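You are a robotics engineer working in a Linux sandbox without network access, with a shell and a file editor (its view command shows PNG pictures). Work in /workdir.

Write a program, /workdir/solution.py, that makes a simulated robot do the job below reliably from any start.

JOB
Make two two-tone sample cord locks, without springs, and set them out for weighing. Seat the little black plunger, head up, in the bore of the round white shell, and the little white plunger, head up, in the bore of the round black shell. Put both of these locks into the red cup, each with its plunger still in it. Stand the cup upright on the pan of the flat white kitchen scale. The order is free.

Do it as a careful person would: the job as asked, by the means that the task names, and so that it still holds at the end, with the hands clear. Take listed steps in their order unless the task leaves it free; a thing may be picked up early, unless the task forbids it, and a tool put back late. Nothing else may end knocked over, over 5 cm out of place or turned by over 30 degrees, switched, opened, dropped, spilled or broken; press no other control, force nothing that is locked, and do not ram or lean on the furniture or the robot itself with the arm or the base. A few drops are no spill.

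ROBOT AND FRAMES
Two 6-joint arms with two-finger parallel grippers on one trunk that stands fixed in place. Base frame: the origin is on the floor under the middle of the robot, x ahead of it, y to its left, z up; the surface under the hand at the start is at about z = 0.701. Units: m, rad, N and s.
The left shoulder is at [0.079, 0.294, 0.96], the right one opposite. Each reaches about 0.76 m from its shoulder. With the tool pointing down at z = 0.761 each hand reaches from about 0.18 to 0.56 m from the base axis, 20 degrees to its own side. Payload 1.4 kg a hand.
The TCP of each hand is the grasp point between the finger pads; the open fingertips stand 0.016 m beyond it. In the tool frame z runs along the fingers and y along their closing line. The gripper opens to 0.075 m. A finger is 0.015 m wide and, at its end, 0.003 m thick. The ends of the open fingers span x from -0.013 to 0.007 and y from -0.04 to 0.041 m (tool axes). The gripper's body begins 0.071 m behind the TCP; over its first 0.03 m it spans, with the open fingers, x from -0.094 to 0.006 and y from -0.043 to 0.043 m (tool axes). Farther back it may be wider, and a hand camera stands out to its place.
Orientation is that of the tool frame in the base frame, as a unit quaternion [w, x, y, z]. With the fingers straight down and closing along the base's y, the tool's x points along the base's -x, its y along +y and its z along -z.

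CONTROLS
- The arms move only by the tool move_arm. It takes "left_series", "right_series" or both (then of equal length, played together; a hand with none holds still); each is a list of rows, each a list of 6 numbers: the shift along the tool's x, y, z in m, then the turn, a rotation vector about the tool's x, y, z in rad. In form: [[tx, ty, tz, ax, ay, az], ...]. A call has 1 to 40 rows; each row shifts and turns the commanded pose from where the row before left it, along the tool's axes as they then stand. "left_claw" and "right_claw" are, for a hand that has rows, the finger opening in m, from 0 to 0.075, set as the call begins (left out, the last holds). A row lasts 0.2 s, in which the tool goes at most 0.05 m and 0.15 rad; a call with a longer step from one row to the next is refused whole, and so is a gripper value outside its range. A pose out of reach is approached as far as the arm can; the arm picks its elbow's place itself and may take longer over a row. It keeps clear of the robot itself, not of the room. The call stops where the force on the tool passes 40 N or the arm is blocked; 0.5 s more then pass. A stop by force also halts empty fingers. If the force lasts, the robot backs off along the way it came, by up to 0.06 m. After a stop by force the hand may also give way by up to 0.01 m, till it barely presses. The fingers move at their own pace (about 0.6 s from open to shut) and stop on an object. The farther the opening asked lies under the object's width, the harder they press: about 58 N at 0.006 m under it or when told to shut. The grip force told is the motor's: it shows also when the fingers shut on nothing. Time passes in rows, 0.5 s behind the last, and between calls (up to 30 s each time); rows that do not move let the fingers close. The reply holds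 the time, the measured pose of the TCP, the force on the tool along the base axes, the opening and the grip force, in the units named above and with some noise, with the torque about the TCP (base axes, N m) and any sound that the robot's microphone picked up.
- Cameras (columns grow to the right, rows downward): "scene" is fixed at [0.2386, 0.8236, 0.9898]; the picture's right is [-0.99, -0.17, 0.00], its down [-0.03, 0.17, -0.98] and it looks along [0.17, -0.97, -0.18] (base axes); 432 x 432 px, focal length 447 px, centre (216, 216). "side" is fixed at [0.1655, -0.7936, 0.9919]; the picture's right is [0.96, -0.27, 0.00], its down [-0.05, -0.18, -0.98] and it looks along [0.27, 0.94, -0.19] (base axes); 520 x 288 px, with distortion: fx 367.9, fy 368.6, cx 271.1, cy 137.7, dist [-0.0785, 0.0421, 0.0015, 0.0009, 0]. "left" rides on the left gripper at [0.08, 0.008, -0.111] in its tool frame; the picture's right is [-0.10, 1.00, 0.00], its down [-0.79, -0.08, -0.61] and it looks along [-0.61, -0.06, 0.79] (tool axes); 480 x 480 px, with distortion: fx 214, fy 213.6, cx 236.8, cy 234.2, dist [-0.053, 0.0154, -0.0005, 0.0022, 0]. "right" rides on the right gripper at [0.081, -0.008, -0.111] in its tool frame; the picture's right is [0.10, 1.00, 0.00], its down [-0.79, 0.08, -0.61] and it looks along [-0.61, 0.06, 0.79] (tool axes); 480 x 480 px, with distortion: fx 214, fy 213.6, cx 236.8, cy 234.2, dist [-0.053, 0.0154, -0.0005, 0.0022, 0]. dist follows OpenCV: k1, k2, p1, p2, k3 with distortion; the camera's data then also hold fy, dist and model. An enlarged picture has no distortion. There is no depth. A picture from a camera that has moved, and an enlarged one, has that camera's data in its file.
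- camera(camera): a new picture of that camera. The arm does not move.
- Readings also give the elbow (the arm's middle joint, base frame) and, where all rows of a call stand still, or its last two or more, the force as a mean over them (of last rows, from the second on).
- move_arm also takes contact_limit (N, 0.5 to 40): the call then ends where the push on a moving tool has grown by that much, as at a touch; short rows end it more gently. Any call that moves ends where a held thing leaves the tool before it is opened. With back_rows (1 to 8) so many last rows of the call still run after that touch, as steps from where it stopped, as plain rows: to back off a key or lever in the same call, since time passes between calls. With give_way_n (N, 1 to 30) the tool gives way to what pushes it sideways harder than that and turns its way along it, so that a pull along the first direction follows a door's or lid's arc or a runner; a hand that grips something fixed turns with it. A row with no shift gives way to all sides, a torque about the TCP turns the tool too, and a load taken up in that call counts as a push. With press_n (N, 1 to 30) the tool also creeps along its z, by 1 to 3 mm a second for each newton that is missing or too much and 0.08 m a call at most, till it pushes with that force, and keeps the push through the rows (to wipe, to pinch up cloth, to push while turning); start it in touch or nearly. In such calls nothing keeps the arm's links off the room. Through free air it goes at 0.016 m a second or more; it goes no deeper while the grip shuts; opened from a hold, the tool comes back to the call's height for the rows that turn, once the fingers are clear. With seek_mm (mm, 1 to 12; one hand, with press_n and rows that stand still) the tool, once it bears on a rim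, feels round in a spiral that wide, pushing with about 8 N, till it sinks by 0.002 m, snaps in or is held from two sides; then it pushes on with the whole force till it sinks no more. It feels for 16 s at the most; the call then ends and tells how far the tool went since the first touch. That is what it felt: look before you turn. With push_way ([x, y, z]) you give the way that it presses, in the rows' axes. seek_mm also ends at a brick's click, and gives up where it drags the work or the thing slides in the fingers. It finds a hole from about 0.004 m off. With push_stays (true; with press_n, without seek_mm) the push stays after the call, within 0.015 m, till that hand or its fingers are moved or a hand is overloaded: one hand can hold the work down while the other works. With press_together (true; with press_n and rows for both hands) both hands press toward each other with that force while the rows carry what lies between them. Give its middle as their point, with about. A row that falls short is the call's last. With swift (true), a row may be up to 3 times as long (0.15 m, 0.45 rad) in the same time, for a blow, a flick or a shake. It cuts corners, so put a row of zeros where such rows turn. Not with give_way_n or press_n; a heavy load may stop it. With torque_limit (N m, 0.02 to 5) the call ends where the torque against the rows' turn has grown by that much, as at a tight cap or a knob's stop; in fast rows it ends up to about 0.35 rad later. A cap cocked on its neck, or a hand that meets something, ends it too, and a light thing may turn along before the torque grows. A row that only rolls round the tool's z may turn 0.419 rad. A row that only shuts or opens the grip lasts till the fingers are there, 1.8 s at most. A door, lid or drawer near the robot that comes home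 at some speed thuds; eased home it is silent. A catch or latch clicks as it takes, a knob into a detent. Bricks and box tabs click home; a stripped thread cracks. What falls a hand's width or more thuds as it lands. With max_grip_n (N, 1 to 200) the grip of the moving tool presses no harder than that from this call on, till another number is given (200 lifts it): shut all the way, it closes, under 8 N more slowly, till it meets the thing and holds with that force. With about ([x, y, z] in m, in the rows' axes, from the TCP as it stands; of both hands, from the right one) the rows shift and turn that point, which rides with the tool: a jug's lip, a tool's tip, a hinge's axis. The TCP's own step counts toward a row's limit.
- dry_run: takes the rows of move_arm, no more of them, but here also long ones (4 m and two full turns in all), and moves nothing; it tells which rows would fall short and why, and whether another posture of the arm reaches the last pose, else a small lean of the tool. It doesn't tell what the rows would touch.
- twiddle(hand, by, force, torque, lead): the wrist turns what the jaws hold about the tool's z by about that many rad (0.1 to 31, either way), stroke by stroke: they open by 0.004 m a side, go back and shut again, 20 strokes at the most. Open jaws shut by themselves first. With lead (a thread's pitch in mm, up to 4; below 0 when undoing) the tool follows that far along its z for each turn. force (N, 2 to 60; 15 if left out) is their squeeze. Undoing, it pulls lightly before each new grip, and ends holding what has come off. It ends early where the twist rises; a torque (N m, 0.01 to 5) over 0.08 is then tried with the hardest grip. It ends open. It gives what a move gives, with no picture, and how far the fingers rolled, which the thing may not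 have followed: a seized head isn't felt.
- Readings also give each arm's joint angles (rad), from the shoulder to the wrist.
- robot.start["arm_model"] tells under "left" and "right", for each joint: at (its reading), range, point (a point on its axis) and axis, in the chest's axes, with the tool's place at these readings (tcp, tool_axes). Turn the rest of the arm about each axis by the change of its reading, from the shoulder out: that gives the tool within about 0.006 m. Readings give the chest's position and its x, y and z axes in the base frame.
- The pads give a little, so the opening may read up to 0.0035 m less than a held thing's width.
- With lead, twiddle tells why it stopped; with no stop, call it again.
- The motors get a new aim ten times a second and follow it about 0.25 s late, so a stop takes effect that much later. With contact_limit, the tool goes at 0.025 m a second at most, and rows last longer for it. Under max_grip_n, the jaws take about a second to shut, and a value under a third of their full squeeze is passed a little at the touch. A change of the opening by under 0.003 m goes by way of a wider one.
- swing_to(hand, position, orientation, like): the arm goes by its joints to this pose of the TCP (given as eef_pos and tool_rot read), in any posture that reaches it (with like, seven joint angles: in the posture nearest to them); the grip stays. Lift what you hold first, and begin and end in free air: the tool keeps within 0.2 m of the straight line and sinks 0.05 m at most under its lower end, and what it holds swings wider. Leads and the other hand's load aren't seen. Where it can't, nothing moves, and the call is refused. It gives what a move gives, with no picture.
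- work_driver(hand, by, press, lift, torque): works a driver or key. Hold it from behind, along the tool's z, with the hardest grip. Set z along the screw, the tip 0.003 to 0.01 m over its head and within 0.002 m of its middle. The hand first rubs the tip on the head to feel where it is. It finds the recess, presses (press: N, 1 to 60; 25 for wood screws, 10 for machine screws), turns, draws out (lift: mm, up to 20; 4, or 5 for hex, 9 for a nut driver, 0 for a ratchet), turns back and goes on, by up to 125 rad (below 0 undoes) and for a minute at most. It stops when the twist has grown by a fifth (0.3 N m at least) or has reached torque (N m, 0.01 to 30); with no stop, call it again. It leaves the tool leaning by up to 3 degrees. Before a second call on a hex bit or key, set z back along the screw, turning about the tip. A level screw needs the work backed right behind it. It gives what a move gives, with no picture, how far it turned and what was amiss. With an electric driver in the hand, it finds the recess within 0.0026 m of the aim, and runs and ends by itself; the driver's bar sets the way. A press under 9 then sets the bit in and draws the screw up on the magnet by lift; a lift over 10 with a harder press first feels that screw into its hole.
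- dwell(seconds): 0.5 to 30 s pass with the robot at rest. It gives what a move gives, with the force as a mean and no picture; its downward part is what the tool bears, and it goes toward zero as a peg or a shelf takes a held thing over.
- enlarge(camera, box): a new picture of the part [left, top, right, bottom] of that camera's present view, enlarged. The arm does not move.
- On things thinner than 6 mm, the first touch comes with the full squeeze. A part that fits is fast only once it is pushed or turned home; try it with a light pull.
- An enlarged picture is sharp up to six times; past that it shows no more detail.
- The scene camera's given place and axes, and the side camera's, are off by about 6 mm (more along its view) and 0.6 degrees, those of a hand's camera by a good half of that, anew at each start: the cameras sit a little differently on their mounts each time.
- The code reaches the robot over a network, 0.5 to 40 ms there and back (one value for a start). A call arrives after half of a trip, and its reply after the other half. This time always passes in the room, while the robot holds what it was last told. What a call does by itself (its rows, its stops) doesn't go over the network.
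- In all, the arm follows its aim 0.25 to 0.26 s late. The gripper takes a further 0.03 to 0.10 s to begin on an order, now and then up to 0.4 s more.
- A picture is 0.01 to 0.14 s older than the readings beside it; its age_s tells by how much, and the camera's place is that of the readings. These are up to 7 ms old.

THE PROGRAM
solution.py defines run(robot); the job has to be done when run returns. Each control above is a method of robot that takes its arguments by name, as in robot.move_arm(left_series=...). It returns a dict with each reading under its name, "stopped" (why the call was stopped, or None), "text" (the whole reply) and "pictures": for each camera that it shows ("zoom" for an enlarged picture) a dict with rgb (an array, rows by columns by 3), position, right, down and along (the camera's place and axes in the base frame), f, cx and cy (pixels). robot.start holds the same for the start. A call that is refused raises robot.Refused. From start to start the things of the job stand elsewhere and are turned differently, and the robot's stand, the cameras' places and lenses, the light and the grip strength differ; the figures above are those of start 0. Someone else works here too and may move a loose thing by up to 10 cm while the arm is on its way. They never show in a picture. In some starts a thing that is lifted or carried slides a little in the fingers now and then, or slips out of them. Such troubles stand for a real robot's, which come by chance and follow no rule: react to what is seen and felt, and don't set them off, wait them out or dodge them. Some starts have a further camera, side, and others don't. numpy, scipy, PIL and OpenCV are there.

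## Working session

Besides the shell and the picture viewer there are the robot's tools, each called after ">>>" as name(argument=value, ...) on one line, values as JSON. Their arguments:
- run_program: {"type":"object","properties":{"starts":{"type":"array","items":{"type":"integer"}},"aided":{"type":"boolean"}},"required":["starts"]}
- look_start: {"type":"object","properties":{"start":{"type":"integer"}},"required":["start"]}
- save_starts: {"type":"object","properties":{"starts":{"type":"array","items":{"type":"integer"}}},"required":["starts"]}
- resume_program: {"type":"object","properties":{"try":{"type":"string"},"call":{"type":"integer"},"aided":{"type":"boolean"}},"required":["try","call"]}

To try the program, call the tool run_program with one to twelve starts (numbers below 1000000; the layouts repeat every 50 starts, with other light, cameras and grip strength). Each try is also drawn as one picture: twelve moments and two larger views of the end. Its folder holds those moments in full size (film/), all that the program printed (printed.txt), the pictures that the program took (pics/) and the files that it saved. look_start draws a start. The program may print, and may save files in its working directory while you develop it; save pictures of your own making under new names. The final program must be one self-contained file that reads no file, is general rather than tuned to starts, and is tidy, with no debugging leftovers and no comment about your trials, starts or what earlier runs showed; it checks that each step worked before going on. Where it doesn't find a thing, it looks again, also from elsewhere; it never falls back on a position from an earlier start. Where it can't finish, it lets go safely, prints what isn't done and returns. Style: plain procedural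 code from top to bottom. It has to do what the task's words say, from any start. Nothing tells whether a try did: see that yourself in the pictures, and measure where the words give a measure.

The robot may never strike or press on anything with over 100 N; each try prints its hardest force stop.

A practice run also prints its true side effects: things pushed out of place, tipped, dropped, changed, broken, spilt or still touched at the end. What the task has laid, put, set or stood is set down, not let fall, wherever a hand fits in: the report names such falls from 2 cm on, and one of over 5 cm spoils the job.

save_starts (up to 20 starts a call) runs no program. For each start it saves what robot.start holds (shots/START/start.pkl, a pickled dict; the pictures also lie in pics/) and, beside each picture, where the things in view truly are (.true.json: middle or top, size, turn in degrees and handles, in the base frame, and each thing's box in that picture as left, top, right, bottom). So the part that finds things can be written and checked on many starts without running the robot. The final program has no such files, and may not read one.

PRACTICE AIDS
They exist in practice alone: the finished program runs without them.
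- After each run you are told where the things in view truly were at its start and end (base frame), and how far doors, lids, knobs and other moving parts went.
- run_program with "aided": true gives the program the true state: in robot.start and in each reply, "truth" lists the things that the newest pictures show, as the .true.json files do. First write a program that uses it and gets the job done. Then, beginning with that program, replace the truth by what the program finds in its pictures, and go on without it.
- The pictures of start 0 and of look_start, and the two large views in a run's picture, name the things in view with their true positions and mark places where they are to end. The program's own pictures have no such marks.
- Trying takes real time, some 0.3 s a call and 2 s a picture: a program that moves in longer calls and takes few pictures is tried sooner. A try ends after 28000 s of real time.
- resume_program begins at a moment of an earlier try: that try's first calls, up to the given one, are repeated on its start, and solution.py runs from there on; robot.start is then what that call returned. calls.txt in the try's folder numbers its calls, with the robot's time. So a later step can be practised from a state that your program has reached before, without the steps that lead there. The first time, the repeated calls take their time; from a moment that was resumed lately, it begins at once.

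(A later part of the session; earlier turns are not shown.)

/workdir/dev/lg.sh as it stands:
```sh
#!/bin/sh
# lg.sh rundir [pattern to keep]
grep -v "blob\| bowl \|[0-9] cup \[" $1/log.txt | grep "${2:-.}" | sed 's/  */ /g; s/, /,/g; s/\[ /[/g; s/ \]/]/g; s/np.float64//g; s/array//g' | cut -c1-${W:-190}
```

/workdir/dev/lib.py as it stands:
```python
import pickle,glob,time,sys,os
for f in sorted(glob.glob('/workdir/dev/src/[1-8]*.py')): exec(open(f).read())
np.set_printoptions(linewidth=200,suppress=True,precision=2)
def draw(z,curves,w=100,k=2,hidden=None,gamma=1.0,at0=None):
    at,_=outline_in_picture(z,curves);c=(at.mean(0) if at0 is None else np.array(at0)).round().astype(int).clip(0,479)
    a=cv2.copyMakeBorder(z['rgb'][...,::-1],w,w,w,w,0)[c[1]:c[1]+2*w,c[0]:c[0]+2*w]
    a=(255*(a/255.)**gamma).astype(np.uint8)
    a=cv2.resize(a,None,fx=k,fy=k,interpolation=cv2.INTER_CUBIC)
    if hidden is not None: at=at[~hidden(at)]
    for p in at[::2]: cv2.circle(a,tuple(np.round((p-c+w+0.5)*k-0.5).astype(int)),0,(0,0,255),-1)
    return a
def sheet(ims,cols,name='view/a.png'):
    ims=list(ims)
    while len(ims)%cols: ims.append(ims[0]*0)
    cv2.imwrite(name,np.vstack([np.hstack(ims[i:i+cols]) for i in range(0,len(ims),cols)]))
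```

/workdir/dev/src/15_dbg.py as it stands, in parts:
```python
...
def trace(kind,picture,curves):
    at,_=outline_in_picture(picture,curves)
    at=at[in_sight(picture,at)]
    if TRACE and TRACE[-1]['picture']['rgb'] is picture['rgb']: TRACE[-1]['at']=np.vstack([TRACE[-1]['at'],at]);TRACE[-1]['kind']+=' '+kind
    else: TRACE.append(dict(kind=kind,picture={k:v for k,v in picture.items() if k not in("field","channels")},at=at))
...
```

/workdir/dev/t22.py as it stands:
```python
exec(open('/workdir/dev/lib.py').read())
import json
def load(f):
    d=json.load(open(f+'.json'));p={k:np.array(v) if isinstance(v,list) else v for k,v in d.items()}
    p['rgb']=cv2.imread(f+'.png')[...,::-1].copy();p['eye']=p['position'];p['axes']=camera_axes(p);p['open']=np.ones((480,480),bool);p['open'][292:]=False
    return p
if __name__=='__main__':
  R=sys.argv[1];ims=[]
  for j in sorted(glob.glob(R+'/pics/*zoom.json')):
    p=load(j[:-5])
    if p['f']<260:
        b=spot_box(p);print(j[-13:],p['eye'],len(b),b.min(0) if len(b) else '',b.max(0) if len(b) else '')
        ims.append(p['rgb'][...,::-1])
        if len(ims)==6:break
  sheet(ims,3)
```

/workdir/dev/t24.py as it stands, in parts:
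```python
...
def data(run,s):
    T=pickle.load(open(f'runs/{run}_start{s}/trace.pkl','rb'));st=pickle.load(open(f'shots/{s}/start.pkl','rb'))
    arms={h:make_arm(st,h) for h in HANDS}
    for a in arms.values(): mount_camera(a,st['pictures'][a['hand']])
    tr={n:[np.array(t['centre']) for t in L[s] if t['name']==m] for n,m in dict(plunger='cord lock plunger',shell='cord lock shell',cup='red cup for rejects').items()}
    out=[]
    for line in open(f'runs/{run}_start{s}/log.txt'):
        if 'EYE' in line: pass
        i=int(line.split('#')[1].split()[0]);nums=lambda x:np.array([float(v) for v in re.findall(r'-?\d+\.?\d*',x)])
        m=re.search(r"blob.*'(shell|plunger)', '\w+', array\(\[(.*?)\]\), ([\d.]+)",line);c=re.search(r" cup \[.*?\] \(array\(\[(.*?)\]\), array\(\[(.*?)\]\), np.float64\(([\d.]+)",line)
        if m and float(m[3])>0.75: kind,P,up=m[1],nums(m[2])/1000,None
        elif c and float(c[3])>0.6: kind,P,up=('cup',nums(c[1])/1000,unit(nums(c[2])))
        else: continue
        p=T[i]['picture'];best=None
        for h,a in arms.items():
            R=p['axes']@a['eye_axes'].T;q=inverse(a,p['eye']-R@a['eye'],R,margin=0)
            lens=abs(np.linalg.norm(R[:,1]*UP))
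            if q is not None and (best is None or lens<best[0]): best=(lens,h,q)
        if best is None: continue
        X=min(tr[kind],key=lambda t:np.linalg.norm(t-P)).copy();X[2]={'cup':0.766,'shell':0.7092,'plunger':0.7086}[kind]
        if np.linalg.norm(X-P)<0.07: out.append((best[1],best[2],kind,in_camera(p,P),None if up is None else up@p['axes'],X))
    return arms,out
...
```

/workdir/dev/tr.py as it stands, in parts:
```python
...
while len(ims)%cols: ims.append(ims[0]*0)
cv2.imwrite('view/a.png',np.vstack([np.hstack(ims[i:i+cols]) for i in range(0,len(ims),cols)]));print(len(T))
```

>>> run_program(starts=[0,1,2,4,6,7], aided=true)

```text
start 0: the program ran to its end; ended at 1428 s after 1664 calls; force stops 0; side effects: none; picture: runs/041_start0/film.png
truly, at the start (base frame, m): cord lock plunger middle [0.312, -0.017, 0.709], turned -18.0 degrees; shell bore top [0.344, 0.056, 0.702], turned -69.0 degrees; cord lock plunger middle [0.287, -0.134, 0.709], turned 135.0 degrees; shell bore top [0.244, 0.106, 0.702], turned -97.0 degrees; cord lock shell middle [0.244, 0.106, 0.709], turned -97.0 degrees; red cup for rejects middle [0.46, 0.14, 0.734], turned -90.0 degrees; cord lock shell middle [0.344, 0.056, 0.709], turned -69.0 degrees; kitchen scale pan top [0.658, 0.11, 0.719], turned -90.0 degrees; cord lock middle [0.458, 0.279, 0.718], turned 20.0 degrees; cord lock middle [0.473, 0.259, 0.718], turned -3.0 degrees; captive push button middle [0.459, 0.301, 0.724], slid to -0.0 (shut 0.0, open 0.003); cord lock middle [0.491, 0.259, 0.718], turned -14.0 degrees; cord lock middle [0.459, 0.301, 0.717], turned -157.0 degrees; captive push button middle [0.493, 0.266, 0.716], slid to -0.0 (shut 0.0, open 0.003); cord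 lock middle [0.489, 0.298, 0.718], turned 122.0 degrees; cord lock middle [0.463, 0.326, 0.718], turned 151.0 degrees
truly, at the end (base frame, m): cord lock plunger middle [0.294, 0.1, 0.711], turned -7.0 degrees; shell bore top [0.295, 0.1, 0.702], turned -72.0 degrees; cord lock plunger middle [0.611, 0.122, 0.733], turned -11.0 degrees; shell bore top [0.611, 0.122, 0.724], turned 91.0 degrees; cord lock shell middle [0.611, 0.122, 0.731], turned 91.0 degrees; red cup for rejects middle [0.63, 0.127, 0.752], turned -54.0 degrees; cord lock shell middle [0.295, 0.1, 0.709], turned -72.0 degrees; kitchen scale pan top [0.658, 0.11, 0.719], turned -90.0 degrees; cord lock middle [0.489, 0.298, 0.718], turned 122.0 degrees; cord lock middle [0.473, 0.259, 0.718], turned -3.0 degrees; steel bowl middle [0.51, 0.302, 0.732], turned -90.0 degrees; captive push button middle [0.493, 0.266, 0.716], slid to -0.0 (shut 0.0, open 0.003); cord lock middle [0.491, 0.259, 0.718], turned -14.0 degrees; cord lock middle [0.508, 0.281, 0.718], turned -173.0 degrees; cord lock middle [0.531, 0.306, 0.718], turned -1.0 degrees; cord lock middle [0.528, 0.271, 0.718], turned -38.0 degrees
truly, parts that move: captive push button slides from 0 (shut) to 3 (open) mm: -0 at the start, -0 to -0 on the way, -0 at the end; kitchen scale tare button slides from 0 (shut) to 2 (open) mm: -0 at the start, -0 to -0 on the way, -0 at the end
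Not done: the lock with the white shell is not in the cup.

start 1: the program ran to its end; ended at 239 s after 225 calls; force stops 0; side effects: none; picture: runs/041_start1/film.png
truly, at the start (base frame, m): cord lock plunger middle [0.341, -0.04, 0.709], turned -123.0 degrees; shell bore top [0.316, 0.046, 0.702], turned -124.0 degrees; cord lock plunger middle [0.261, -0.028, 0.709], turned -68.0 degrees; shell bore top [0.368, 0.05, 0.702], turned -14.0 degrees; cord lock shell middle [0.368, 0.05, 0.709], turned -14.0 degrees; red cup for rejects middle [0.51, 0.09, 0.734], turned -90.0 degrees; cord lock shell middle [0.316, 0.046, 0.709], turned -124.0 degrees; kitchen scale pan top [0.708, 0.06, 0.719], turned -90.0 degrees; captive push button middle [0.509, 0.251, 0.724], slid to -0.0 (shut 0.0, open 0.003); cord lock middle [0.508, 0.229, 0.718], turned 20.0 degrees; cord lock middle [0.509, 0.251, 0.717], turned -157.0 degrees; cord lock middle [0.513, 0.276, 0.718], turned 151.0 degrees; captive push button middle [0.51, 0.283, 0.717], slid to -0.0 (shut 0.0, open 0.003); cord lock middle [0.523, 0.209, 0.718], turned -3.0 degrees; captive push button middle [0.522, 0.217, 0.716], slid to -0.0 (shut 0.0, open 0.003); cord lock middle [0.532, 0.274, 0.718], turned 180.0 degrees
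truly, at the end (base frame, m): cord lock plunger middle [0.665, 0.086, 0.733], turned -99.0 degrees; shell bore top [0.665, 0.086, 0.724], turned -108.0 degrees; cord lock plunger middle [0.688, 0.073, 0.733], turned -59.0 degrees; shell bore top [0.688, 0.073, 0.724], turned -42.0 degrees; cord lock shell middle [0.688, 0.073, 0.731], turned -42.0 degrees; red cup for rejects middle [0.675, 0.08, 0.752], turned -101.0 degrees; cord lock shell middle [0.665, 0.086, 0.731], turned -108.0 degrees; kitchen scale pan top [0.708, 0.06, 0.719], turned -90.0 degrees; captive push button middle [0.51, 0.283, 0.717], slid to -0.0 (shut 0.0, open 0.003); cord lock middle [0.513, 0.276, 0.718], turned 151.0 degrees; cord lock middle [0.527, 0.298, 0.718], turned -66.0 degrees; captive push button middle [0.509, 0.251, 0.724], slid to -0.0 (shut 0.0, open 0.003); cord lock middle [0.509, 0.251, 0.717], turned -157.0 degrees; captive push button middle [0.53, 0.281, 0.716], slid to -0.0 (shut 0.0, open 0.003); cord lock middle [0.532, 0.274, 0.718], turned 180.0 degrees; cord lock middle [0.508, 0.229, 0.718], turned 20.0 degrees
truly, parts that move: captive push button slides from 0 (shut) to 3 (open) mm: -0 at the start, -0 to -0 on the way, -0 at the end; kitchen scale tare button slides from 0 (shut) to 2 (open) mm: -0 at the start, -0 to -0 on the way, -0 at the end
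Not done: a plunger seems to lie loose in the cup.

start 2: the program ran to its end; ended at 958 s after 689 calls; force stops 0; side effects: none; picture: runs/041_start2/film.png
truly, at the start (base frame, m): cord lock plunger middle [0.303, 0.046, 0.709], turned 101.0 degrees; shell bore top [0.396, 0.047, 0.702], turned 139.0 degrees; cord lock plunger middle [0.333, -0.121, 0.709], turned 163.0 degrees; shell bore top [0.44, 0.181, 0.702], turned -18.0 degrees; cord lock shell middle [0.44, 0.181, 0.709], turned -18.0 degrees; red cup for rejects middle [0.51, 0.14, 0.734], turned -90.0 degrees; cord lock shell middle [0.396, 0.047, 0.709], turned 139.0 degrees; kitchen scale pan top [0.708, 0.11, 0.719], turned -90.0 degrees; cord lock middle [0.508, 0.279, 0.718], turned 20.0 degrees; captive push button middle [0.509, 0.3, 0.724], slid to -0.0 (shut 0.0, open 0.003); cord lock middle [0.523, 0.259, 0.718], turned -3.0 degrees; cord lock middle [0.509, 0.3, 0.717], turned -157.0 degrees; cord lock middle [0.513, 0.326, 0.718], turned 151.0 degrees; cord lock middle [0.541, 0.259, 0.718], turned -14.0 degrees; cord lock middle [0.539, 0.298, 0.718], turned 122.0 degrees; cord lock middle [0.532, 0.324, 0.718], turned 180.0 degrees
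truly, at the end (base frame, m): cord lock plunger middle [0.303, 0.046, 0.709], turned 101.0 degrees; shell bore top [0.396, 0.047, 0.702], turned 139.0 degrees; cord lock plunger middle [0.323, -0.125, 0.706], turned 111.0 degrees; shell bore top [0.45, 0.185, 0.702], turned -12.0 degrees; cord lock shell middle [0.45, 0.185, 0.709], turned -12.0 degrees; red cup for rejects middle [0.683, 0.129, 0.752], turned -88.0 degrees; cord lock shell middle [0.396, 0.047, 0.709], turned 139.0 degrees; kitchen scale pan top [0.708, 0.11, 0.719], turned -90.0 degrees; cord lock middle [0.513, 0.326, 0.718], turned 151.0 degrees; cord lock middle [0.509, 0.3, 0.717], turned -157.0 degrees; cord lock middle [0.527, 0.348, 0.718], turned -66.0 degrees; cord lock middle [0.508, 0.279, 0.718], turned 20.0 degrees; cord lock middle [0.532, 0.324, 0.718], turned 180.0 degrees; cord lock middle [0.539, 0.298, 0.718], turned 122.0 degrees; cord lock middle [0.523, 0.259, 0.718], turned -3.0 degrees; cord lock middle [0.55, 0.333, 0.717], turned 16.0 degrees
truly, parts that move: captive push button slides from 0 (shut) to 3 (open) mm: -0 at the start, -0 to -0 on the way, -0 at the end; kitchen scale tare button slides from 0 (shut) to 2 (open) mm: -0 at the start, -0 to -0 on the way, -0 at the end
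Not done: the lock with the black shell is not in the cup.
Not done: the lock with the white shell is not in the cup.

start 4: the program ran to its end; ended at 1323 s after 1576 calls; force stops 0; side effects: none; picture: runs/041_start4/film.png
truly, at the start (base frame, m): cord lock plunger middle [0.288, -0.077, 0.709], turned -18.0 degrees; shell bore top [0.245, 0.185, 0.702], turned -74.0 degrees; cord lock plunger middle [0.298, 0.069, 0.709], turned -80.0 degrees; shell bore top [0.319, 0.193, 0.702], turned -51.0 degrees; cord lock shell middle [0.319, 0.193, 0.709], turned -51.0 degrees; red cup for rejects middle [0.47, 0.197, 0.734], turned -179.0 degrees; cord lock shell middle [0.245, 0.185, 0.709], turned -74.0 degrees; kitchen scale pan top [0.658, 0.16, 0.719], turned -90.0 degrees; captive push button middle [0.459, 0.35, 0.724], slid to -0.0 (shut 0.0, open 0.003); cord lock middle [0.463, 0.376, 0.718], turned 151.0 degrees; cord lock middle [0.459, 0.35, 0.717], turned -157.0 degrees; cord lock middle [0.458, 0.329, 0.718], turned 20.0 degrees; cord lock middle [0.477, 0.398, 0.718], turned -66.0 degrees; cord lock middle [0.482, 0.374, 0.718], turned 180.0 degrees; captive push button middle [0.472, 0.317, 0.716], slid to -0.0 (shut 0.0, open 0.003); cord lock middle [0.473, 0.309, 0.718], turned -3.0 degrees
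truly, at the end (base frame, m): shell bore top [0.645, 0.177, 0.724], turned 78.0 degrees; cord lock plunger middle [0.256, 0.211, 0.711], turned -82.0 degrees; shell bore top [0.256, 0.211, 0.702], turned -53.0 degrees; cord lock shell middle [0.256, 0.211, 0.709], turned -53.0 degrees; red cup for rejects middle [0.64, 0.165, 0.752], turned 166.0 degrees; cord lock shell middle [0.645, 0.177, 0.731], turned 78.0 degrees; kitchen scale pan top [0.658, 0.16, 0.719], turned -90.0 degrees; captive push button middle [0.459, 0.35, 0.724], slid to -0.0 (shut 0.0, open 0.003); cord lock middle [0.463, 0.376, 0.718], turned 151.0 degrees; cord lock middle [0.459, 0.35, 0.717], turned -157.0 degrees; cord lock middle [0.458, 0.329, 0.718], turned 20.0 degrees; cord lock middle [0.477, 0.398, 0.718], turned -66.0 degrees; cord lock middle [0.482, 0.374, 0.718], turned 180.0 degrees; captive push button middle [0.472, 0.317, 0.716], slid to -0.0 (shut 0.0, open 0.003); captive push button middle [0.5, 0.383, 0.724], slid to -0.0 (shut 0.0, open 0.003); captive push button middle [0.493, 0.353, 0.722], slid to -0.0 (shut 0.0, open 0.003)
truly, parts that move: captive push button slides from 0 (shut) to 3 (open) mm: -0 at the start, -0 to -0 on the way, -0 at the end; kitchen scale tare button slides from 0 (shut) to 2 (open) mm: -0 at the start, -0 to -0 on the way, -0 at the end
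Not done: the lock with the black shell is not in the cup.

start 6: the program ran to its end; ended at 1471 s after 1607 calls; force stops 0; side effects: none; picture: runs/041_start6/film.png
truly, at the start (base frame, m): cord lock plunger middle [0.272, -0.01, 0.709], turned 53.0 degrees; shell bore top [0.353, 0.225, 0.702], turned 18.0 degrees; cord lock plunger middle [0.445, -0.139, 0.709], turned 155.0 degrees; shell bore top [0.411, 0.072, 0.702], turned -118.0 degrees; cord lock shell middle [0.411, 0.072, 0.709], turned -118.0 degrees; red cup for rejects middle [0.515, 0.093, 0.734], turned -168.0 degrees; cord lock shell middle [0.353, 0.225, 0.709], turned 18.0 degrees; kitchen scale pan top [0.708, 0.06, 0.719], turned -90.0 degrees; captive push button middle [0.509, 0.251, 0.724], slid to -0.0 (shut 0.0, open 0.003); cord lock middle [0.508, 0.229, 0.718], turned 20.0 degrees; cord lock middle [0.509, 0.251, 0.717], turned -157.0 degrees; cord lock middle [0.513, 0.276, 0.718], turned 151.0 degrees; cord lock middle [0.523, 0.209, 0.718], turned -3.0 degrees; cord lock middle [0.527, 0.298, 0.718], turned -66.0 degrees; cord lock middle [0.532, 0.274, 0.718], turned 180.0 degrees; cord lock middle [0.539, 0.248, 0.718], turned 122.0 degrees
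truly, at the end (base frame, m): cord lock plunger middle [0.3, 0.233, 0.711], turned 81.0 degrees; shell bore top [0.3, 0.233, 0.702], turned 17.0 degrees; cord lock plunger middle [0.448, -0.149, 0.706], turned -162.0 degrees; shell bore top [0.411, 0.072, 0.702], turned -118.0 degrees; cord lock shell middle [0.411, 0.072, 0.709], turned -118.0 degrees; red cup for rejects middle [0.67, 0.082, 0.752], turned 170.0 degrees; cord lock shell middle [0.3, 0.233, 0.709], turned 17.0 degrees; kitchen scale pan top [0.708, 0.06, 0.719], turned -90.0 degrees; cord lock middle [0.513, 0.276, 0.718], turned 151.0 degrees; cord lock middle [0.527, 0.298, 0.718], turned -66.0 degrees; captive push button middle [0.509, 0.251, 0.724], slid to -0.0 (shut 0.0, open 0.003); captive push button middle [0.533, 0.303, 0.716], slid to -0.0 (shut 0.0, open 0.003); cord lock middle [0.509, 0.251, 0.717], turned -157.0 degrees; cord lock middle [0.532, 0.274, 0.718], turned 180.0 degrees; cord lock middle [0.508, 0.229, 0.718], turned 20.0 degrees; captive push button middle [0.55, 0.283, 0.724], slid to -0.0 (shut 0.0, open 0.003)
truly, parts that move: captive push button slides from 0 (shut) to 3 (open) mm: -0 at the start, -0 to -0 on the way, -0 at the end; kitchen scale tare button slides from 0 (shut) to 2 (open) mm: -0 at the start, -0 to -0 on the way, -0 at the end
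Not done: the lock with the black shell is not in the cup.
Not done: the lock with the white shell is not in the cup.

start 7: the program ran to its end; ended at 1417 s after 1680 calls; force stops 3, the hardest at 40 N; side effects: none; picture: runs/041_start7/film.png
truly, at the start (base frame, m): cord lock plunger middle [0.272, -0.117, 0.709], turned 126.0 degrees; shell bore top [0.219, 0.205, 0.702], turned 95.0 degrees; cord lock plunger middle [0.369, 0.043, 0.709], turned 41.0 degrees; shell bore top [0.29, 0.1, 0.702], turned -127.0 degrees; cord lock shell middle [0.29, 0.1, 0.709], turned -127.0 degrees; red cup for rejects middle [0.46, 0.14, 0.734], turned -90.0 degrees; cord lock shell middle [0.219, 0.205, 0.709], turned 95.0 degrees; kitchen scale pan top [0.658, 0.11, 0.719], turned -90.0 degrees; captive push button middle [0.459, 0.3, 0.724], slid to -0.0 (shut 0.0, open 0.003); cord lock middle [0.458, 0.279, 0.718], turned 20.0 degrees; cord lock middle [0.459, 0.3, 0.717], turned -157.0 degrees; cord lock middle [0.463, 0.326, 0.718], turned 151.0 degrees; cord lock middle [0.473, 0.259, 0.718], turned -3.0 degrees; cord lock middle [0.482, 0.324, 0.718], turned 180.0 degrees; captive push button middle [0.493, 0.303, 0.722], slid to -0.0 (shut 0.0, open 0.003); cord lock middle [0.489, 0.298, 0.718], turned 122.0 degrees
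truly, at the end (base frame, m): shell bore top [0.211, 0.282, 0.702], turned 89.0 degrees; cord lock plunger middle [0.635, 0.136, 0.733], turned -85.0 degrees; shell bore top [0.635, 0.136, 0.724], turned 108.0 degrees; cord lock shell middle [0.635, 0.136, 0.731], turned 108.0 degrees; red cup for rejects middle [0.629, 0.131, 0.752], turned -39.0 degrees; cord lock shell middle [0.211, 0.282, 0.709], turned 89.0 degrees; kitchen scale pan top [0.658, 0.11, 0.719], turned -90.0 degrees; captive push button middle [0.459, 0.3, 0.724], slid to -0.0 (shut 0.0, open 0.003); cord lock middle [0.463, 0.326, 0.718], turned 151.0 degrees; cord lock middle [0.477, 0.348, 0.718], turned -66.0 degrees; cord lock middle [0.459, 0.3, 0.717], turned -157.0 degrees; captive push button middle [0.483, 0.353, 0.716], slid to -0.0 (shut 0.0, open 0.003); cord lock middle [0.482, 0.324, 0.718], turned 180.0 degrees; cord lock middle [0.458, 0.279, 0.718], turned 20.0 degrees; captive push button middle [0.5, 0.333, 0.724], slid to -0.0 (shut 0.0, open 0.003); captive push button middle [0.493, 0.303, 0.722], slid to -0.0 (shut 0.0, open 0.003)
truly, parts that move: captive push button slides from 0 (shut) to 3 (open) mm: -0 at the start, -0 to -0 on the way, -0 at the end; kitchen scale tare button slides from 0 (shut) to 2 (open) mm: -0 at the start, -0 to -0 on the way, -0 at the end
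Not done: the lock with the white shell is not in the cup.
```

```bash
cd /workdir; for s in 0 4; do echo "== $s"; W=130 dev/lg.sh runs/041_start$s | grep -v " miss \|over left\|over right\|TRUTH lifted\| held \|  scale\| scale " | head -48; done
```

```text
== 0
 23.1 #29 CALIBRATED [-0.03 0.21 -0.38 -2.16 0.51 -0.93 0.92 0.08 0. -2.26 1. -1.05] 0.358 11
 23.1 #29 SEAT black 0.797 right 0.200
 63.5 #35 grip 8.300
 87.7 #51 OVER 0 [0.2 0.6 -0.6] T[0 0 -15] t 3 0
 89.6 #52 IN True [0.7 0.6 4.4] T[0 0 -11] t 3 1
 91.5 #53 IN True [0.4 0.2 7.9] T[0 1 -7] t 3 0
 94.8 #53 LET GO T[0 0 -7] t 0 0
 94.8 #53 PUSH ('shell','black') 0.281 left 0.000
113.7 #58 heard: snap
115.9 #58 pushed 5 [0.6 -0.5 -10.2] T[0 0 -2] t 0 0
115.9 #58 ended [0.6 -0.5 -10.2]
117.8 #59 SNAPPED True T[0 0 -2] t 0 0
119.0 #59 FILL black 0.371 left 0.550
126.9 #62 grip 18.400
134.2 #64 cup [474.82 140.53 765.13] [-0.01 0.05 57.] 0.884
135.6 #65 cup [475.02 139.84 764.19] [-0.72 -0.06 57.] 0.873
137.5 #65 depth [0.5 1.6 -46.2]
137.5 #65 TRUTH low pl[312,-17,709]/0 pl[477,140,721]/1 sh[477,140,718]/1 re[460,140,734]/0 sh[344,56,709]/0
141.2 #65 TRUTH out pl[312,-17,709]/0 pl[480,142,715]/0 sh[480,142,713]/0 re[462,142,734]/0 sh[344,56,709]/0
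141.2 #65 SEAT white 0.115 left 0.000
163.9 #79 SEAT white 0.127 left 0.100
173.7 #82 grip 9.000
180.5 #87 OVER 0 [0.1 0.8 -1.] T[1 1 -17] t 1 0
182.4 #88 IN True [-1.8 0.9 2.1] T[-2 1 -14] t 2 0
184.2 #89 IN True [-2. 0.7 4.2] T[-2 1 -11] t 2 9
186.1 #90 IN True [-2.5 0.3 5.7] T[-1 -0 -10] t 2 12
188.0 #91 IN True [-1.5 0.3 8.4] T[-1 1 -7] t 3 10
191.3 #91 LET GO T[0 0 -2] t 0 0
191.3 #91 PUSH ('shell','white') 0.013 left 0.000
203.3 #95 pushed 5 [1.5 -0. -8.1] T[0 0 -2] t 0 0
205.3 #96 pushed 9 [1.2 -0.5 -8.] T[0 0 -2] t 0 0
207.4 #97 pushed 14 [2.2 -0.6 -8.] T[1 -1 -2] t 1 0
209.4 #98 pushed 20 [2.6 -0.8 -7.8] T[0 0 -2] t 1 1
209.4 #98 ended [2.6 -0.8 -7.8]
216.8 #102 pushed 5 [2. -0.2 -8.3] T[1 -1 -2] t 0 0
218.8 #103 pushed 9 [2.5 -0.7 -8.1] T[1 -1 -2] t 0 0
220.8 #104 pushed 14 [2.3 -0.9 -7.8] T[1 1 -2] t 0 0
222.8 #105 pushed 20 [2.8 0. -7.7] T[1 0 -2] t 0 1
222.8 #105 ended [2.8 0. -7.7]
229.6 #108 pushed 5 [0.1 1.1 -8.1] T[0 0 -2] t 0 0
231.6 #109 pushed 9 [0.6 1. -8.2] T[1 1 -2] t 0 0
233.6 #110 pushed 14 [1.2 1.2 -7.9] T[1 1 -2] t 0 0
235.7 #111 pushed 20 [1.1 0.9 -7.8] T[1 -1 -2] t 0 1
235.7 #111 ended [1.1 0.9 -7.8]
237.5 #112 SNAPPED False T[1 -1 -2] t 0 0
238.9 #116 PUSH ('shell','white') 0.001 left 0.000
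253.6 #121 pushed 5 [1.6 0.9 -8.] T[0 0 -1] t 0 0
255.7 #122 pushed 9 [1.8 1.5 -8.3] T[0 0 -2] t 1 0
== 4
 25.5 #29 CALIBRATED [-0.39 0.42 0.21 -0.12 -0.11 -0.33 -0.65 1.24 0.24 -1.45 0.61 1.33] 0.623 8
 25.5 #29 SEAT black 0.081 left 0.000
 62.5 #39 grip 9.100
 69.7 #44 OVER 0 [0.2 -0.5 -2.] T[0 0 -17] t 2 0
 71.5 #45 IN True [2.1 -0.8 1.9] T[2 -1 -13] t 2 4
 73.4 #46 IN True [0.6 -0.1 5.8] T[0 0 -9] t 2 0
 75.2 #47 IN True [0.6 -0. 7.8] T[0 0 -7] t 2 1
 78.6 #47 LET GO T[0 0 -7] t 0 0
 78.6 #47 PUSH ('shell','black') 0.081 left 0.000
 92.6 #51 pushed 5 [1.5 -1.5 -13.3] T[1 1 -6] t 1 0
 94.7 #52 pushed 9 [0.7 -0.8 -9.] T[-1 -1 -1] t 1 0
 96.7 #53 pushed 14 [0.8 -1.1 -8.] T[1 -1 -2] t 1 0
 98.8 #54 pushed 20 [0.5 -0.8 -7.9] T[1 -0 -2] t 1 0
 98.8 #54 ended [0.5 -0.8 -7.9]
105.0 #56 pushed 5 [1.8 -1.4 -7.6] T[1 -0 -1] t 1 0
107.0 #57 pushed 9 [1.8 -1.5 -7.8] T[1 -1 -2] t 1 1
109.1 #58 pushed 14 [2. -1.4 -7.3] T[0 0 -2] t 1 1
111.2 #59 pushed 20 [1.8 -1.6 -6.9] T[1 -1 -2] t 2 2
111.2 #59 ended [1.8 -1.6 -6.9]
117.7 #62 pushed 5 [1.3 0.2 -8.8] T[1 -1 -2] t 1 0
119.8 #63 pushed 9 [2. 0.1 -8.2] T[0 0 -2] t 1 1
121.9 #64 pushed 14 [1.8 -0.5 -7.9] T[0 0 -2] t 2 1
123.9 #65 pushed 20 [2.2 0.2 -8.5] T[1 -1 -2] t 2 1
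123.9 #65 ended [2.2 0.2 -8.5]
125.7 #66 SNAPPED False T[0 0 -2] t 0 0
127.0 #68 PUSH ('shell','black') 0.081 left 0.000
140.3 #71 pushed 5 [-2. 0.1 -8.7] T[1 -1 -2] t 1 0
142.3 #72 pushed 9 [-1.9 0.4 -8.9] T[1 -0 -2] t 2 1
144.4 #73 pushed 14 [-1.5 0.2 -8.7] T[1 1 -2] t 2 1
146.4 #74 pushed 20 [-1.6 0.5 -8.7] T[1 1 -2] t 2 1
146.4 #74 ended [-1.6 0.5 -8.7]
154.7 #79 pushed 5 [-0.8 -1.9 -8.4] T[1 1 -1] t 0 0
156.7 #80 pushed 9 [0.2 -1.5 -8.3] T[0 0 -2] t 1 0
158.7 #81 pushed 14 [-0. -1.2 -8.7] T[1 -1 -2] t 1 0
160.8 #82 pushed 20 [0. -1.1 -8.3] T[1 -1 -2] t 1 1
160.8 #82 ended [0. -1.1 -8.3]
166.8 #84 pushed 5 [-0.4 -0.8 -8.2] T[0 0 -1] t 1 0
168.8 #85 pushed 9 [0.5 -0.6 -8.7] T[0 0 -2] t 1 1
170.8 #86 pushed 14 [0.2 -0.9 -8.] T[1 1 -2] t 1 1
172.9 #87 pushed 20 [0.5 -0.3 -8.4] T[1 1 -2] t 1 1
172.9 #87 ended [0.5 -0.3 -8.4]
174.8 #88 SNAPPED False T[1 1 -2] t 0 0
176.0 #90 PUSH ('shell','black') 0.081 left 0.000
188.5 #95 ended [-3.8 2.1 -10.4]
195.2 #98 pushed 5 [-0. -0.5 -8.2] T[0 0 -1] t 1 1
197.3 #99 pushed 9 [0.6 -0.4 -8.4] T[0 0 -2] t 1 0
199.4 #100 pushed 14 [0.7 0.6 -8.6] T[0 0 -2] t 1 0
201.4 #101 pushed 20 [0.8 -0.6 -8.5] T[0 0 -2] t 1 1
```

```bash
cd /workdir; for d in runs/038_start* runs/039_start*; do echo "== $d"; grep -v "blob\| bowl \|cup \[\| miss \|over \|  scale\| held " $d/log.txt | tr -s ' ' | cut -c1-110 | grep -i "yaw\|snap\|push\|twist" | head -14; done; for s in 1 2 6 7; do echo "== $s"; W=100 dev/lg.sh runs/041_start$s | grep  "SEAT\|LET GO\|SNAPPED\|heard\|grip\|STUCK\|LOST\|MOVED\|SEARCH\|STOP" | head -14; done
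```

```text
== runs/038_start3
174.1 #75 PUSH ('shell', 'white') 0.109 left 0.000
186.9 #78 heard: snap
186.9 #78 pushed [-2.8 0.7 -8.5] T[0 0 -3] t 1 1
== runs/039_start3
 76.9 #38 heard: snap
 76.9 #38 PUSHED black 0.000 d85 sh109 t1/1 z2
 76.9 #38 TWIST 
153.2 #72 heard: snap
153.2 #72 PUSHED white 0.000 d6 sh100 t1/1 z2
153.2 #72 TWIST 
== runs/039_start4
 73.4 #31 PUSHED black 0.000 d-33 sh-51 t1/1 z6
 74.2 #31 heard: snap
 74.2 #31 TWIST d-28 sh-51 t4/4 z3
 89.7 #35 PUSHED white 0.000 d-5 sh-74 t0/0 z2
103.0 #35 TWIST d-5 sh-74 t0/12 z1 | d-6 sh-73 t0/0 z2 | d-6 sh-73 t0/0 z2 | d-6 sh-73 t0/0 z2 | d-6 sh-73 t0/
== runs/039_start5
 93.1 #42 heard: snap
 93.1 #42 PUSHED black 0.000 d-11 sh10 t2/2 z2
 93.1 #42 TWIST 
148.5 #60 PUSHED white 0.000 d74 sh-1 t2/1 z2
151.4 #60 TWIST d73 sh-3 t5/3 z2 | d70 sh-6 t5/4 z2 | d70 sh-10 t14/16 z2 | d85 sh-18 t45/47 z1
== 1
 23.1 #29 SEAT black 0.242 left 0.100
 59.0 #38 grip 9.100
 76.5 #46 LET GO T[0 0 -7] t 0 0
 87.1 #50 heard: snap
 91.1 #51 SNAPPED True T[0 0 -2] t 0 0
100.4 #54 grip 18.300
113.0 #57 SEAT white 0.322 left 0.100
134.5 #64 grip 9.000
148.4 #71 LET GO T[1 1 -2] t 0 0
158.3 #75 heard: snap
162.2 #76 SNAPPED True T[0 0 -2] t 0 0
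170.3 #79 grip 17.600
== 2
 22.5 #26 SEAT black 3.169 left 0.300
 50.0 #28 SEAT black 2.537 left 0.300
 71.7 #39 SEAT black 2.380 left 0.300
 84.9 #44 grip 0.000
 87.3 #44 SEAT black 2.382 left 0.300
 98.1 #47 grip 0.000
100.6 #47 SEAT black 2.380 left 0.300
112.5 #51 grip 0.000
114.9 #51 SEAT black 2.384 left 0.300
130.6 #59 grip 0.000
133.1 #59 SEAT black 2.384 left 0.300
146.7 #64 grip 0.000
149.1 #64 SEAT black 2.384 left 0.300
160.5 #67 grip 0.000
== 6
 24.4 #33 SEAT black 3.485 right -0.100
 64.1 #38 grip 0.000
 66.5 #38 SEAT black 2.749 right 0.300
 84.7 #44 SEARCH ('plunger','white')
 98.5 #51 SEAT black inf left -0.200
112.3 #53 SEARCH ('plunger','white')
126.6 #60 SEAT black inf left -0.200
142.3 #62 SEARCH ('plunger','white')
155.3 #67 SEAT black 5.405 right -0.200
166.9 #69 SEARCH ('plunger','white')
182.3 #75 SEAT black inf left -0.200
182.3 #75 SEAT black inf left -0.200
182.3 #75 SEAT black inf left -0.200
182.3 #75 SEAT black inf left -0.200
== 7
 24.9 #29 SEAT black 0.119 left 0.000
 59.5 #37 grip 8.300
 84.2 #49 LET GO T[1 -1 -7] t 0 0
 95.8 #53 heard: snap
100.1 #54 SNAPPED True T[0 0 -2] t 0 0
110.1 #57 grip 18.000
123.3 #60 SEAT white 1.372 left -0.100
148.7 #66 grip 8.600
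167.8 #74 LET GO T[-0 1 -2] t 0 0
212.5 #96 STOP stopped in row 6 (left hand): the force on the tool passed its limit at 40 N (the rea
216.3 #97 SNAPPED False T[0 0 -2] t 0 0
234.1 #106 STOP stopped in row 7 (left hand): the force on the tool passed its limit at 40 N (the re
265.2 #120 SNAPPED False T[0 0 -2] t 0 0
305.2 #139 SNAPPED False T[1 0 -2] t 0 0
```

```bash
cd /workdir; ls runs/041_start0/pics | sed 's/^[0-9]*//' | sort | uniq -c; du -sh runs | tail -1; df -h /workdir | tail -1; grep -n -i "snap\|heard" runs/041_start[047]/calls.txt | head; sed -n 130,134p runs/041_start0/calls.txt | cut -c1-200; python3 -c "
import pickle
L=pickle.load(open('dev/layouts.pkl','rb'))
for t in L[0][:7]: print(t)"
```

```text
    295 _left.json
    295 _left.png
      6 _right.json
      6 _right.png
      1 _scene.json
      1 _scene.png
      1 _side.json
      1 _side.png
    631 _zoom.json
    631 _zoom.png
8.8G	runs
/dev/vda        252G   11G   71G  13% /
130 126.9 s move_arm
131 127.8 s move_arm
132 129.6 s move_arm
133 129.6 s camera
134 129.6 s enlarge
{'name': 'cord lock plunger', 'centre': [0.312, -0.017, 0.709], 'size': [0.01, 0.01, 0.015], 'yaw': -18.0, 'tilt': 0, 'foot_top_z': [0.701, 0.716], 'box': [99, 120, 109, 129]}
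{'name': 'shell bore', 'top': [0.344, 0.056, 0.702], 'size': [0.006, 0.006], 'yaw': -69.0}
{'name': 'cord lock plunger', 'centre': [0.287, -0.134, 0.709], 'size': [0.01, 0.01, 0.015], 'yaw': 135.0, 'tilt': 0, 'foot_top_z': [0.701, 0.716], 'box': [21, 114, 34, 123]}
{'name': 'shell bore', 'top': [0.244, 0.106, 0.702], 'size': [0.006, 0.006], 'yaw': -97.0}
{'name': 'cord lock shell', 'centre': [0.244, 0.106, 0.709], 'size': [0.019, 0.019, 0.016], 'yaw': -97.0, 'tilt': 0, 'foot_top_z': [0.701, 0.717], 'box': [158, 48, 174, 67]}
{'name': 'red cup for rejects', 'centre': [0.46, 0.14, 0.734], 'size': [0.082, 0.08, 0.065], 'yaw': -90.0, 'tilt': 0, 'foot_top_z': [0.701, 0.767], 'box': [191, 180, 239, 232]}
{'name': 'cord lock shell', 'centre': [0.344, 0.056, 0.709], 'size': [0.019, 0.019, 0.016], 'yaw': -69.0, 'tilt': 0, 'foot_top_z': [0.701, 0.717], 'box': [148, 133, 161, 146]}
```

```bash
cd /workdir; for s in 2 6; do echo "== $s"; grep -v " bowl \|  scale" runs/041_start$s/log.txt | tr -s ' ' | sed 's/array//g; s/np.float64//g' | awk '/CALIB/{f=1} f' | cut -c1-140 | head -$((s==2?34:14)); done
```

```text
== 2
 22.5 #26 CALIBRATED [-1.26 1.41 0.15 -0.58 0.63 -1.34 0.26 0.8 0.16 -4.82 -0.84 1.35] 0.334 12
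 22.5 #26 SEAT black 3.169 left 0.300
 22.5 #26 SHIFT ('shell', 'black') [ 0.33 -0.03 0.7 ] 0.837 left 0.500
 22.5 #26 over left ('shell', 'black') 0.090 0.337 [ 0.44 0.19 0.71 -0.43 0.5 0. ]
 47.2 #27 over left ('shell', 'black') 0.040 0.206 [ 0.44 0.19 0.71 -0.42 0.5 0. ]
 50.0 #28 SEAT black 2.537 left 0.300
 50.0 #28 over left ('plunger', 'white') 0.090 0.638 [ 0.35 -0.12 0.71 -0.96 0.3 0. ]
 58.5 #29 over left ('plunger', 'white') 0.040 0.573 [ 0.34 -0.12 0.71 -0.98 0.3 0. ]
 61.2 #30 miss [16.89 -5.17 38.9 ] [-1.2 2.86 56.92] 0.855
 62.6 #31 miss [3.21 0.31 7.31] [-1.9 4.25 56.81] 0.843
 63.5 #32 miss [3.2 0.4 2.51] [-1.99 4.39 56.8 ] 0.844
 64.3 #33 miss [-3.38 0.99 -3.13] [-2.58 5.56 56.67] 0.824
 65.2 #34 miss [-0.85 -0.35 -2.59] [-2.58 5.58 56.67] 0.850
 66.1 #35 miss [ 1.36 -0.3 3.1 ] [-1.84 4.1 56.82] 0.857
 67.0 #36 miss [ 2.3 -0.51 2.89] [-1.83 4.18 56.82] 0.820
 67.9 #37 miss [-5.6 0.01 -5.12] [-2.83 5.7 56.64] 0.824
 68.8 #38 miss [-0.35 -0.18 -2.31] [-2.41 5.35 56.7 ] 0.834
 71.7 #39 SEAT black 2.380 left 0.300
 71.7 #39 over left ('plunger', 'white') 0.040 0.325 [ 0.33 -0.11 0.71 -0.98 0.3 0. ]
 77.6 #40 miss [ 8.69 -0.82 41.3 ] [-1.53 3.43 56.88] 0.872
 78.9 #41 miss [ 2.13 -1.29 8.32] [-1.79 3.9 56.84] 0.846
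 79.7 #42 miss [ 0.79 0.6 -1.49] [-2.23 4.89 56.75] 0.839
 80.6 #43 miss [ 0.27 0.11 -1.57] [-2.34 4.98 56.73] 0.851
 81.4 #44 miss [-0.15 -0.52 -0.4 ] [-2.39 5.2 56.71] 0.818
 84.9 #44 grip 0.000
 87.3 #44 SEAT black 2.382 left 0.300
 87.3 #44 over left ('plunger', 'white') 0.040 0.328 [ 0.33 -0.11 0.71 -0.98 0.3 0. ]
 92.6 #45 miss [ 7.69 -1.56 39.47] [-1.4 3.16 56.9 ] 0.861
 93.9 #46 miss [ 2.85 -1.08 8.04] [-1.63 3.76 56.85] 0.847
 94.7 #47 miss [ 1.01 -1.02 -0.73] [-1.98 4.45 56.79] 0.838
 98.1 #47 grip 0.000
100.6 #47 SEAT black 2.380 left 0.300
100.6 #47 over left ('plunger', 'white') 0.040 0.326 [ 0.33 -0.11 0.71 -0.98 0.3 0. ]
106.0 #48 miss [ 8.86 -1.73 39.07] [-1.33 3.27 56.89] 0.849
== 6
 24.4 #33 CALIBRATED [-1.02 0.49 1.31 1.05 -1.51 4.23 -0.08 -0.82 1.21 2.69 -0.02 -0.36] 0.519 13
 24.4 #33 SEAT black 3.485 right -0.100
 24.4 #33 SHIFT ('plunger', 'white') [0.34 0.01 0.7 ] 1.279 right 0.500
 50.7 #33 over right ('plunger', 'white') 0.090 0.579 [ 0.44 -0.14 0.71 -0.36 0.5 0. ]
 54.2 #34 over right ('plunger', 'white') 0.040 0.477 [ 0.44 -0.14 0.71 -0.36 0.5 0. ]
 56.9 #35 miss [11.21 -0.12 43.76] [-0.67 5.2 56.76] 0.655
 58.3 #36 miss [ 7.88 -0.04 5.69] [-0.54 2.66 56.94] 0.625
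 59.4 #37 miss [ 5.7 0.61 -5.1 ] [-8.29 2.44 56.34] 0.757
 60.6 #38 miss [-0.46 1.11 -0.09] [-8.98 2.51 56.23] 0.818
 64.1 #38 grip 0.000
 66.5 #38 SEAT black 2.749 right 0.300
 66.5 #38 over right ('shell', 'black') 0.090 1.156 [0.4 0.06 0.71 0.21 0.3 0. ]
 74.0 #39 over right ('shell', 'black') 0.040 1.040 [0.4 0.08 0.71 1.14 0.3 0. ]
 78.2 #40 over right ('plunger', 'white') 0.040 1.026 [ 0.43 -0.14 0.71 1.02 0.3 0. ]
```

```bash
cd /workdir; cat > dev/tv.py <<'E'
# tv.py run:i ... : whole close-ups with fit and finger mask
import sys,pickle,cv2,numpy as np
ims=[];C={}
for a in sys.argv[1:]:
    r,ii=a.split(':');T=C.setdefault(r,pickle.load(open('runs/'+r+'/trace.pkl','rb')))
    for i in ii.split(','):
        t=T[int(i)];p=t['picture'];im=(255*(p['rgb'][...,::-1]/255.)**0.7).astype(np.uint8).copy()
        m=p['open'].astype(np.uint8);im[(m>0)&(cv2.erode(m,np.ones((3,3),np.uint8))==0)]=(255,0,0)
        for q in t['at'][::2]: cv2.circle(im,tuple(np.round(q).astype(int).tolist()),1,(0,0,255),-1)
        im=cv2.resize(im,(320,320),interpolation=cv2.INTER_AREA);cv2.putText(im,f"{r[-2:]} {i} {t['kind']}",(3,14),0,0.45,(0,200,0),1);ims.append(im)
cols=min(4,len(ims))
while len(ims)%cols: ims.append(ims[0]*0)
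cv2.imwrite('view/a.png',np.vstack([np.hstack(ims[i:i+cols]) for i in range(0,len(ims),cols)]))
E
python3 dev/tv.py 041_start2:27,29,44,47 041_start6:34,36,37,38
```

```text
(no output)
```

View /workdir/view/a.png

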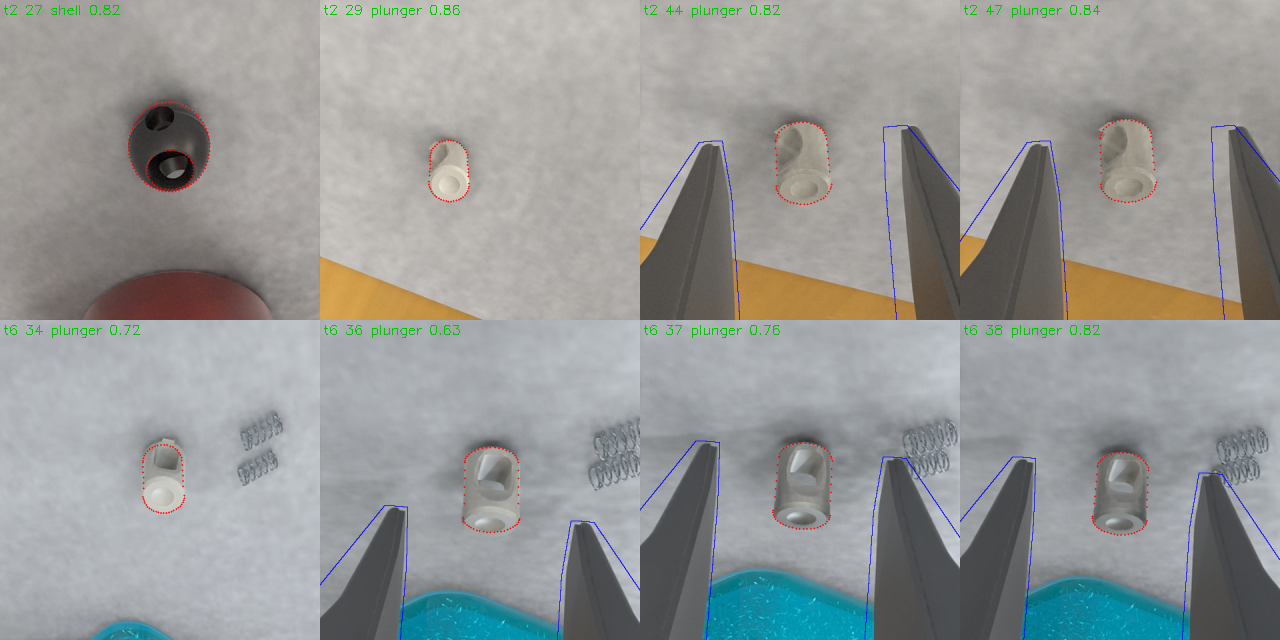

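```bash
cd /workdir; awk '$2>56 && $2<67' runs/041_start6/calls.txt | tr '\n' ';'; cat > solution.py <<'E'
import numpy as np
from scipy.spatial.transform import Rotation as R
def run(robot):
    z=[[0.0]*6]
    r=robot.move_arm(right_series=z);print(r['right_eef_pos'],r['right_opening'],r['right_contact_force'])
    for o in (0.02,0.014,0.01,0.006):
        r=robot.move_arm(right_series=z*4,right_claw=o,max_grip_n=5)
        robot.enlarge(camera='right',box=[200,170,280,250]);print(o,r['right_eef_pos'],r['right_opening'],r['right_grip_force'])
    r=robot.move_arm(right_series=z*4,right_claw=0.035)
    q=r['right_tool_rot'];A=R.from_quat(list(q[1:])+[q[0]]).as_matrix()
    for k in range(3):
        r=robot.move_arm(right_series=z*6,press_n=2,push_way=[float(x) for x in -A[2]]);print(r['right_eef_pos'],r['right_contact_force'])
    robot.enlarge(camera='right',box=[200,170,280,250]);robot.camera(camera='right')
E
python3 - <<'E'
exec(open('/workdir/dev/t22.py').read().split("if __name__")[0])
T=pickle.load(open('runs/041_start2/trace.pkl','rb'))
fs=sorted(glob.glob('runs/041_start2/pics/*zoom.png'))[:60]
i=[k for k,f in enumerate(fs) if np.array_equal(cv2.imread(f)[...,::-1],T[28]['picture']['rgb'])][0]
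j=[k for k,f in enumerate(fs) if np.array_equal(cv2.imread(f)[...,::-1],T[27]['picture']['rgb'])][0]
print(fs[j-4:i+1])
sheet([cv2.resize(cv2.imread(f),(320,320)) for f in (fs[j-3],fs[j-1],fs[i-1],fs[i])],4)
E
```

```text
50 56.9 s move_arm;51 56.9 s enlarge;52 58.3 s move_arm;53 58.4 s enlarge;54 59.4 s move_arm;55 59.4 s enlarge;56 60.6 s move_arm;57 60.6 s enlarge;58 64.1 s move_arm;59 65.4 s move_arm;60 66.5 s move_arm;['runs/041_start2/pics/039_zoom.png', 'runs/041_start2/pics/040_zoom.png', 'runs/041_start2/pics/041_zoom.png', 'runs/041_start2/pics/044_zoom.png', 'runs/041_start2/pics/045_zoom.png', 'runs/041_start2/pics/046_zoom.png', 'runs/041_start2/pics/048_zoom.png', 'runs/041_start2/pics/049_zoom.png']
```

View /workdir/view/a.png

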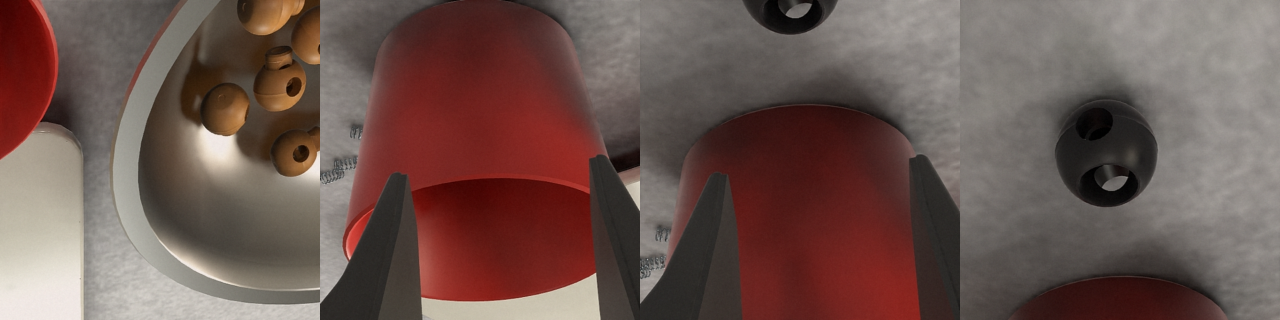

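>>> resume_program(try="041_start6", call=57, aided=true)

```text
start 6: the program ran to its end; ended at 75 s after 15 calls; force stops 0; side effects: spring is still touched; picture: runs/042_start6/film.png
truly, at the start (base frame, m): cord lock plunger middle [0.272, -0.01, 0.709], turned 53.0 degrees; shell bore top [0.353, 0.225, 0.702], turned 18.0 degrees; cord lock plunger middle [0.445, -0.139, 0.709], turned 155.0 degrees; shell bore top [0.411, 0.072, 0.702], turned -118.0 degrees; cord lock shell middle [0.411, 0.072, 0.709], turned -118.0 degrees; red cup for rejects middle [0.515, 0.093, 0.734], turned -168.0 degrees; cord lock shell middle [0.353, 0.225, 0.709], turned 18.0 degrees; kitchen scale pan top [0.708, 0.06, 0.719], turned -90.0 degrees; captive push button middle [0.509, 0.251, 0.724], slid to -0.0 (shut 0.0, open 0.003); cord lock middle [0.508, 0.229, 0.718], turned 20.0 degrees; cord lock middle [0.509, 0.251, 0.717], turned -157.0 degrees; cord lock middle [0.513, 0.276, 0.718], turned 151.0 degrees; cord lock middle [0.523, 0.209, 0.718], turned -3.0 degrees; cord lock middle [0.527, 0.298, 0.718], turned -66.0 degrees; cord lock middle [0.532, 0.274, 0.718], turned 180.0 degrees; cord lock middle [0.539, 0.248, 0.718], turned 122.0 degrees
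truly, at the end (base frame, m): cord lock plunger middle [0.272, -0.01, 0.709], turned 53.0 degrees; shell bore top [0.353, 0.225, 0.702], turned 18.0 degrees; cord lock plunger middle [0.444, -0.142, 0.709], turned 140.0 degrees; shell bore top [0.411, 0.072, 0.702], turned -118.0 degrees; cord lock shell middle [0.411, 0.072, 0.709], turned -118.0 degrees; red cup for rejects middle [0.515, 0.093, 0.734], turned -168.0 degrees; cord lock shell middle [0.353, 0.225, 0.709], turned 18.0 degrees; kitchen scale pan top [0.708, 0.06, 0.719], turned -90.0 degrees; small spring middle [0.438, -0.117, 0.703], turned 17.0 degrees; small spring middle [0.454, -0.118, 0.703], turned -159.0 degrees; small spring middle [0.475, -0.09, 0.703], turned -90.0 degrees; small spring middle [0.504, -0.078, 0.703], turned 122.0 degrees; small spring middle [0.456, -0.04, 0.703], turned 176.0 degrees; small spring middle [0.509, -0.071, 0.703], turned 46.0 degrees; small spring middle [0.502, -0.06, 0.703], turned -179.0 degrees; small spring middle [0.518, -0.073, 0.703], turned -5.0 degrees
truly, parts that move: captive push button slides from 0 (shut) to 3 (open) mm: -0 at the start, -0 to -0 on the way, -0 at the end; kitchen scale tare button slides from 0 (shut) to 2 (open) mm: -0 at the start, -0 to -0 on the way, -0 at the end
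[0.435, -0.1251, 0.7326] 0.0304 [3.2, 0.8, -1.5]
0.02 [0.4332, -0.1263, 0.7326] 0.0209 0.1
0.014 [0.4333, -0.1263, 0.7324] 0.015 0.1
0.01 [0.4332, -0.126, 0.7326] 0.0138 0.1
0.006 [0.4334, -0.1261, 0.7326] 0.0085 19.4
[0.4369, -0.1233, 0.7257] [-2.5, -2.4, 3.1]
[0.4371, -0.1234, 0.7245] [-3.3, -1.9, 6.0]
[0.4371, -0.1234, 0.7245] [-3.9, -2.7, 6.4]
```

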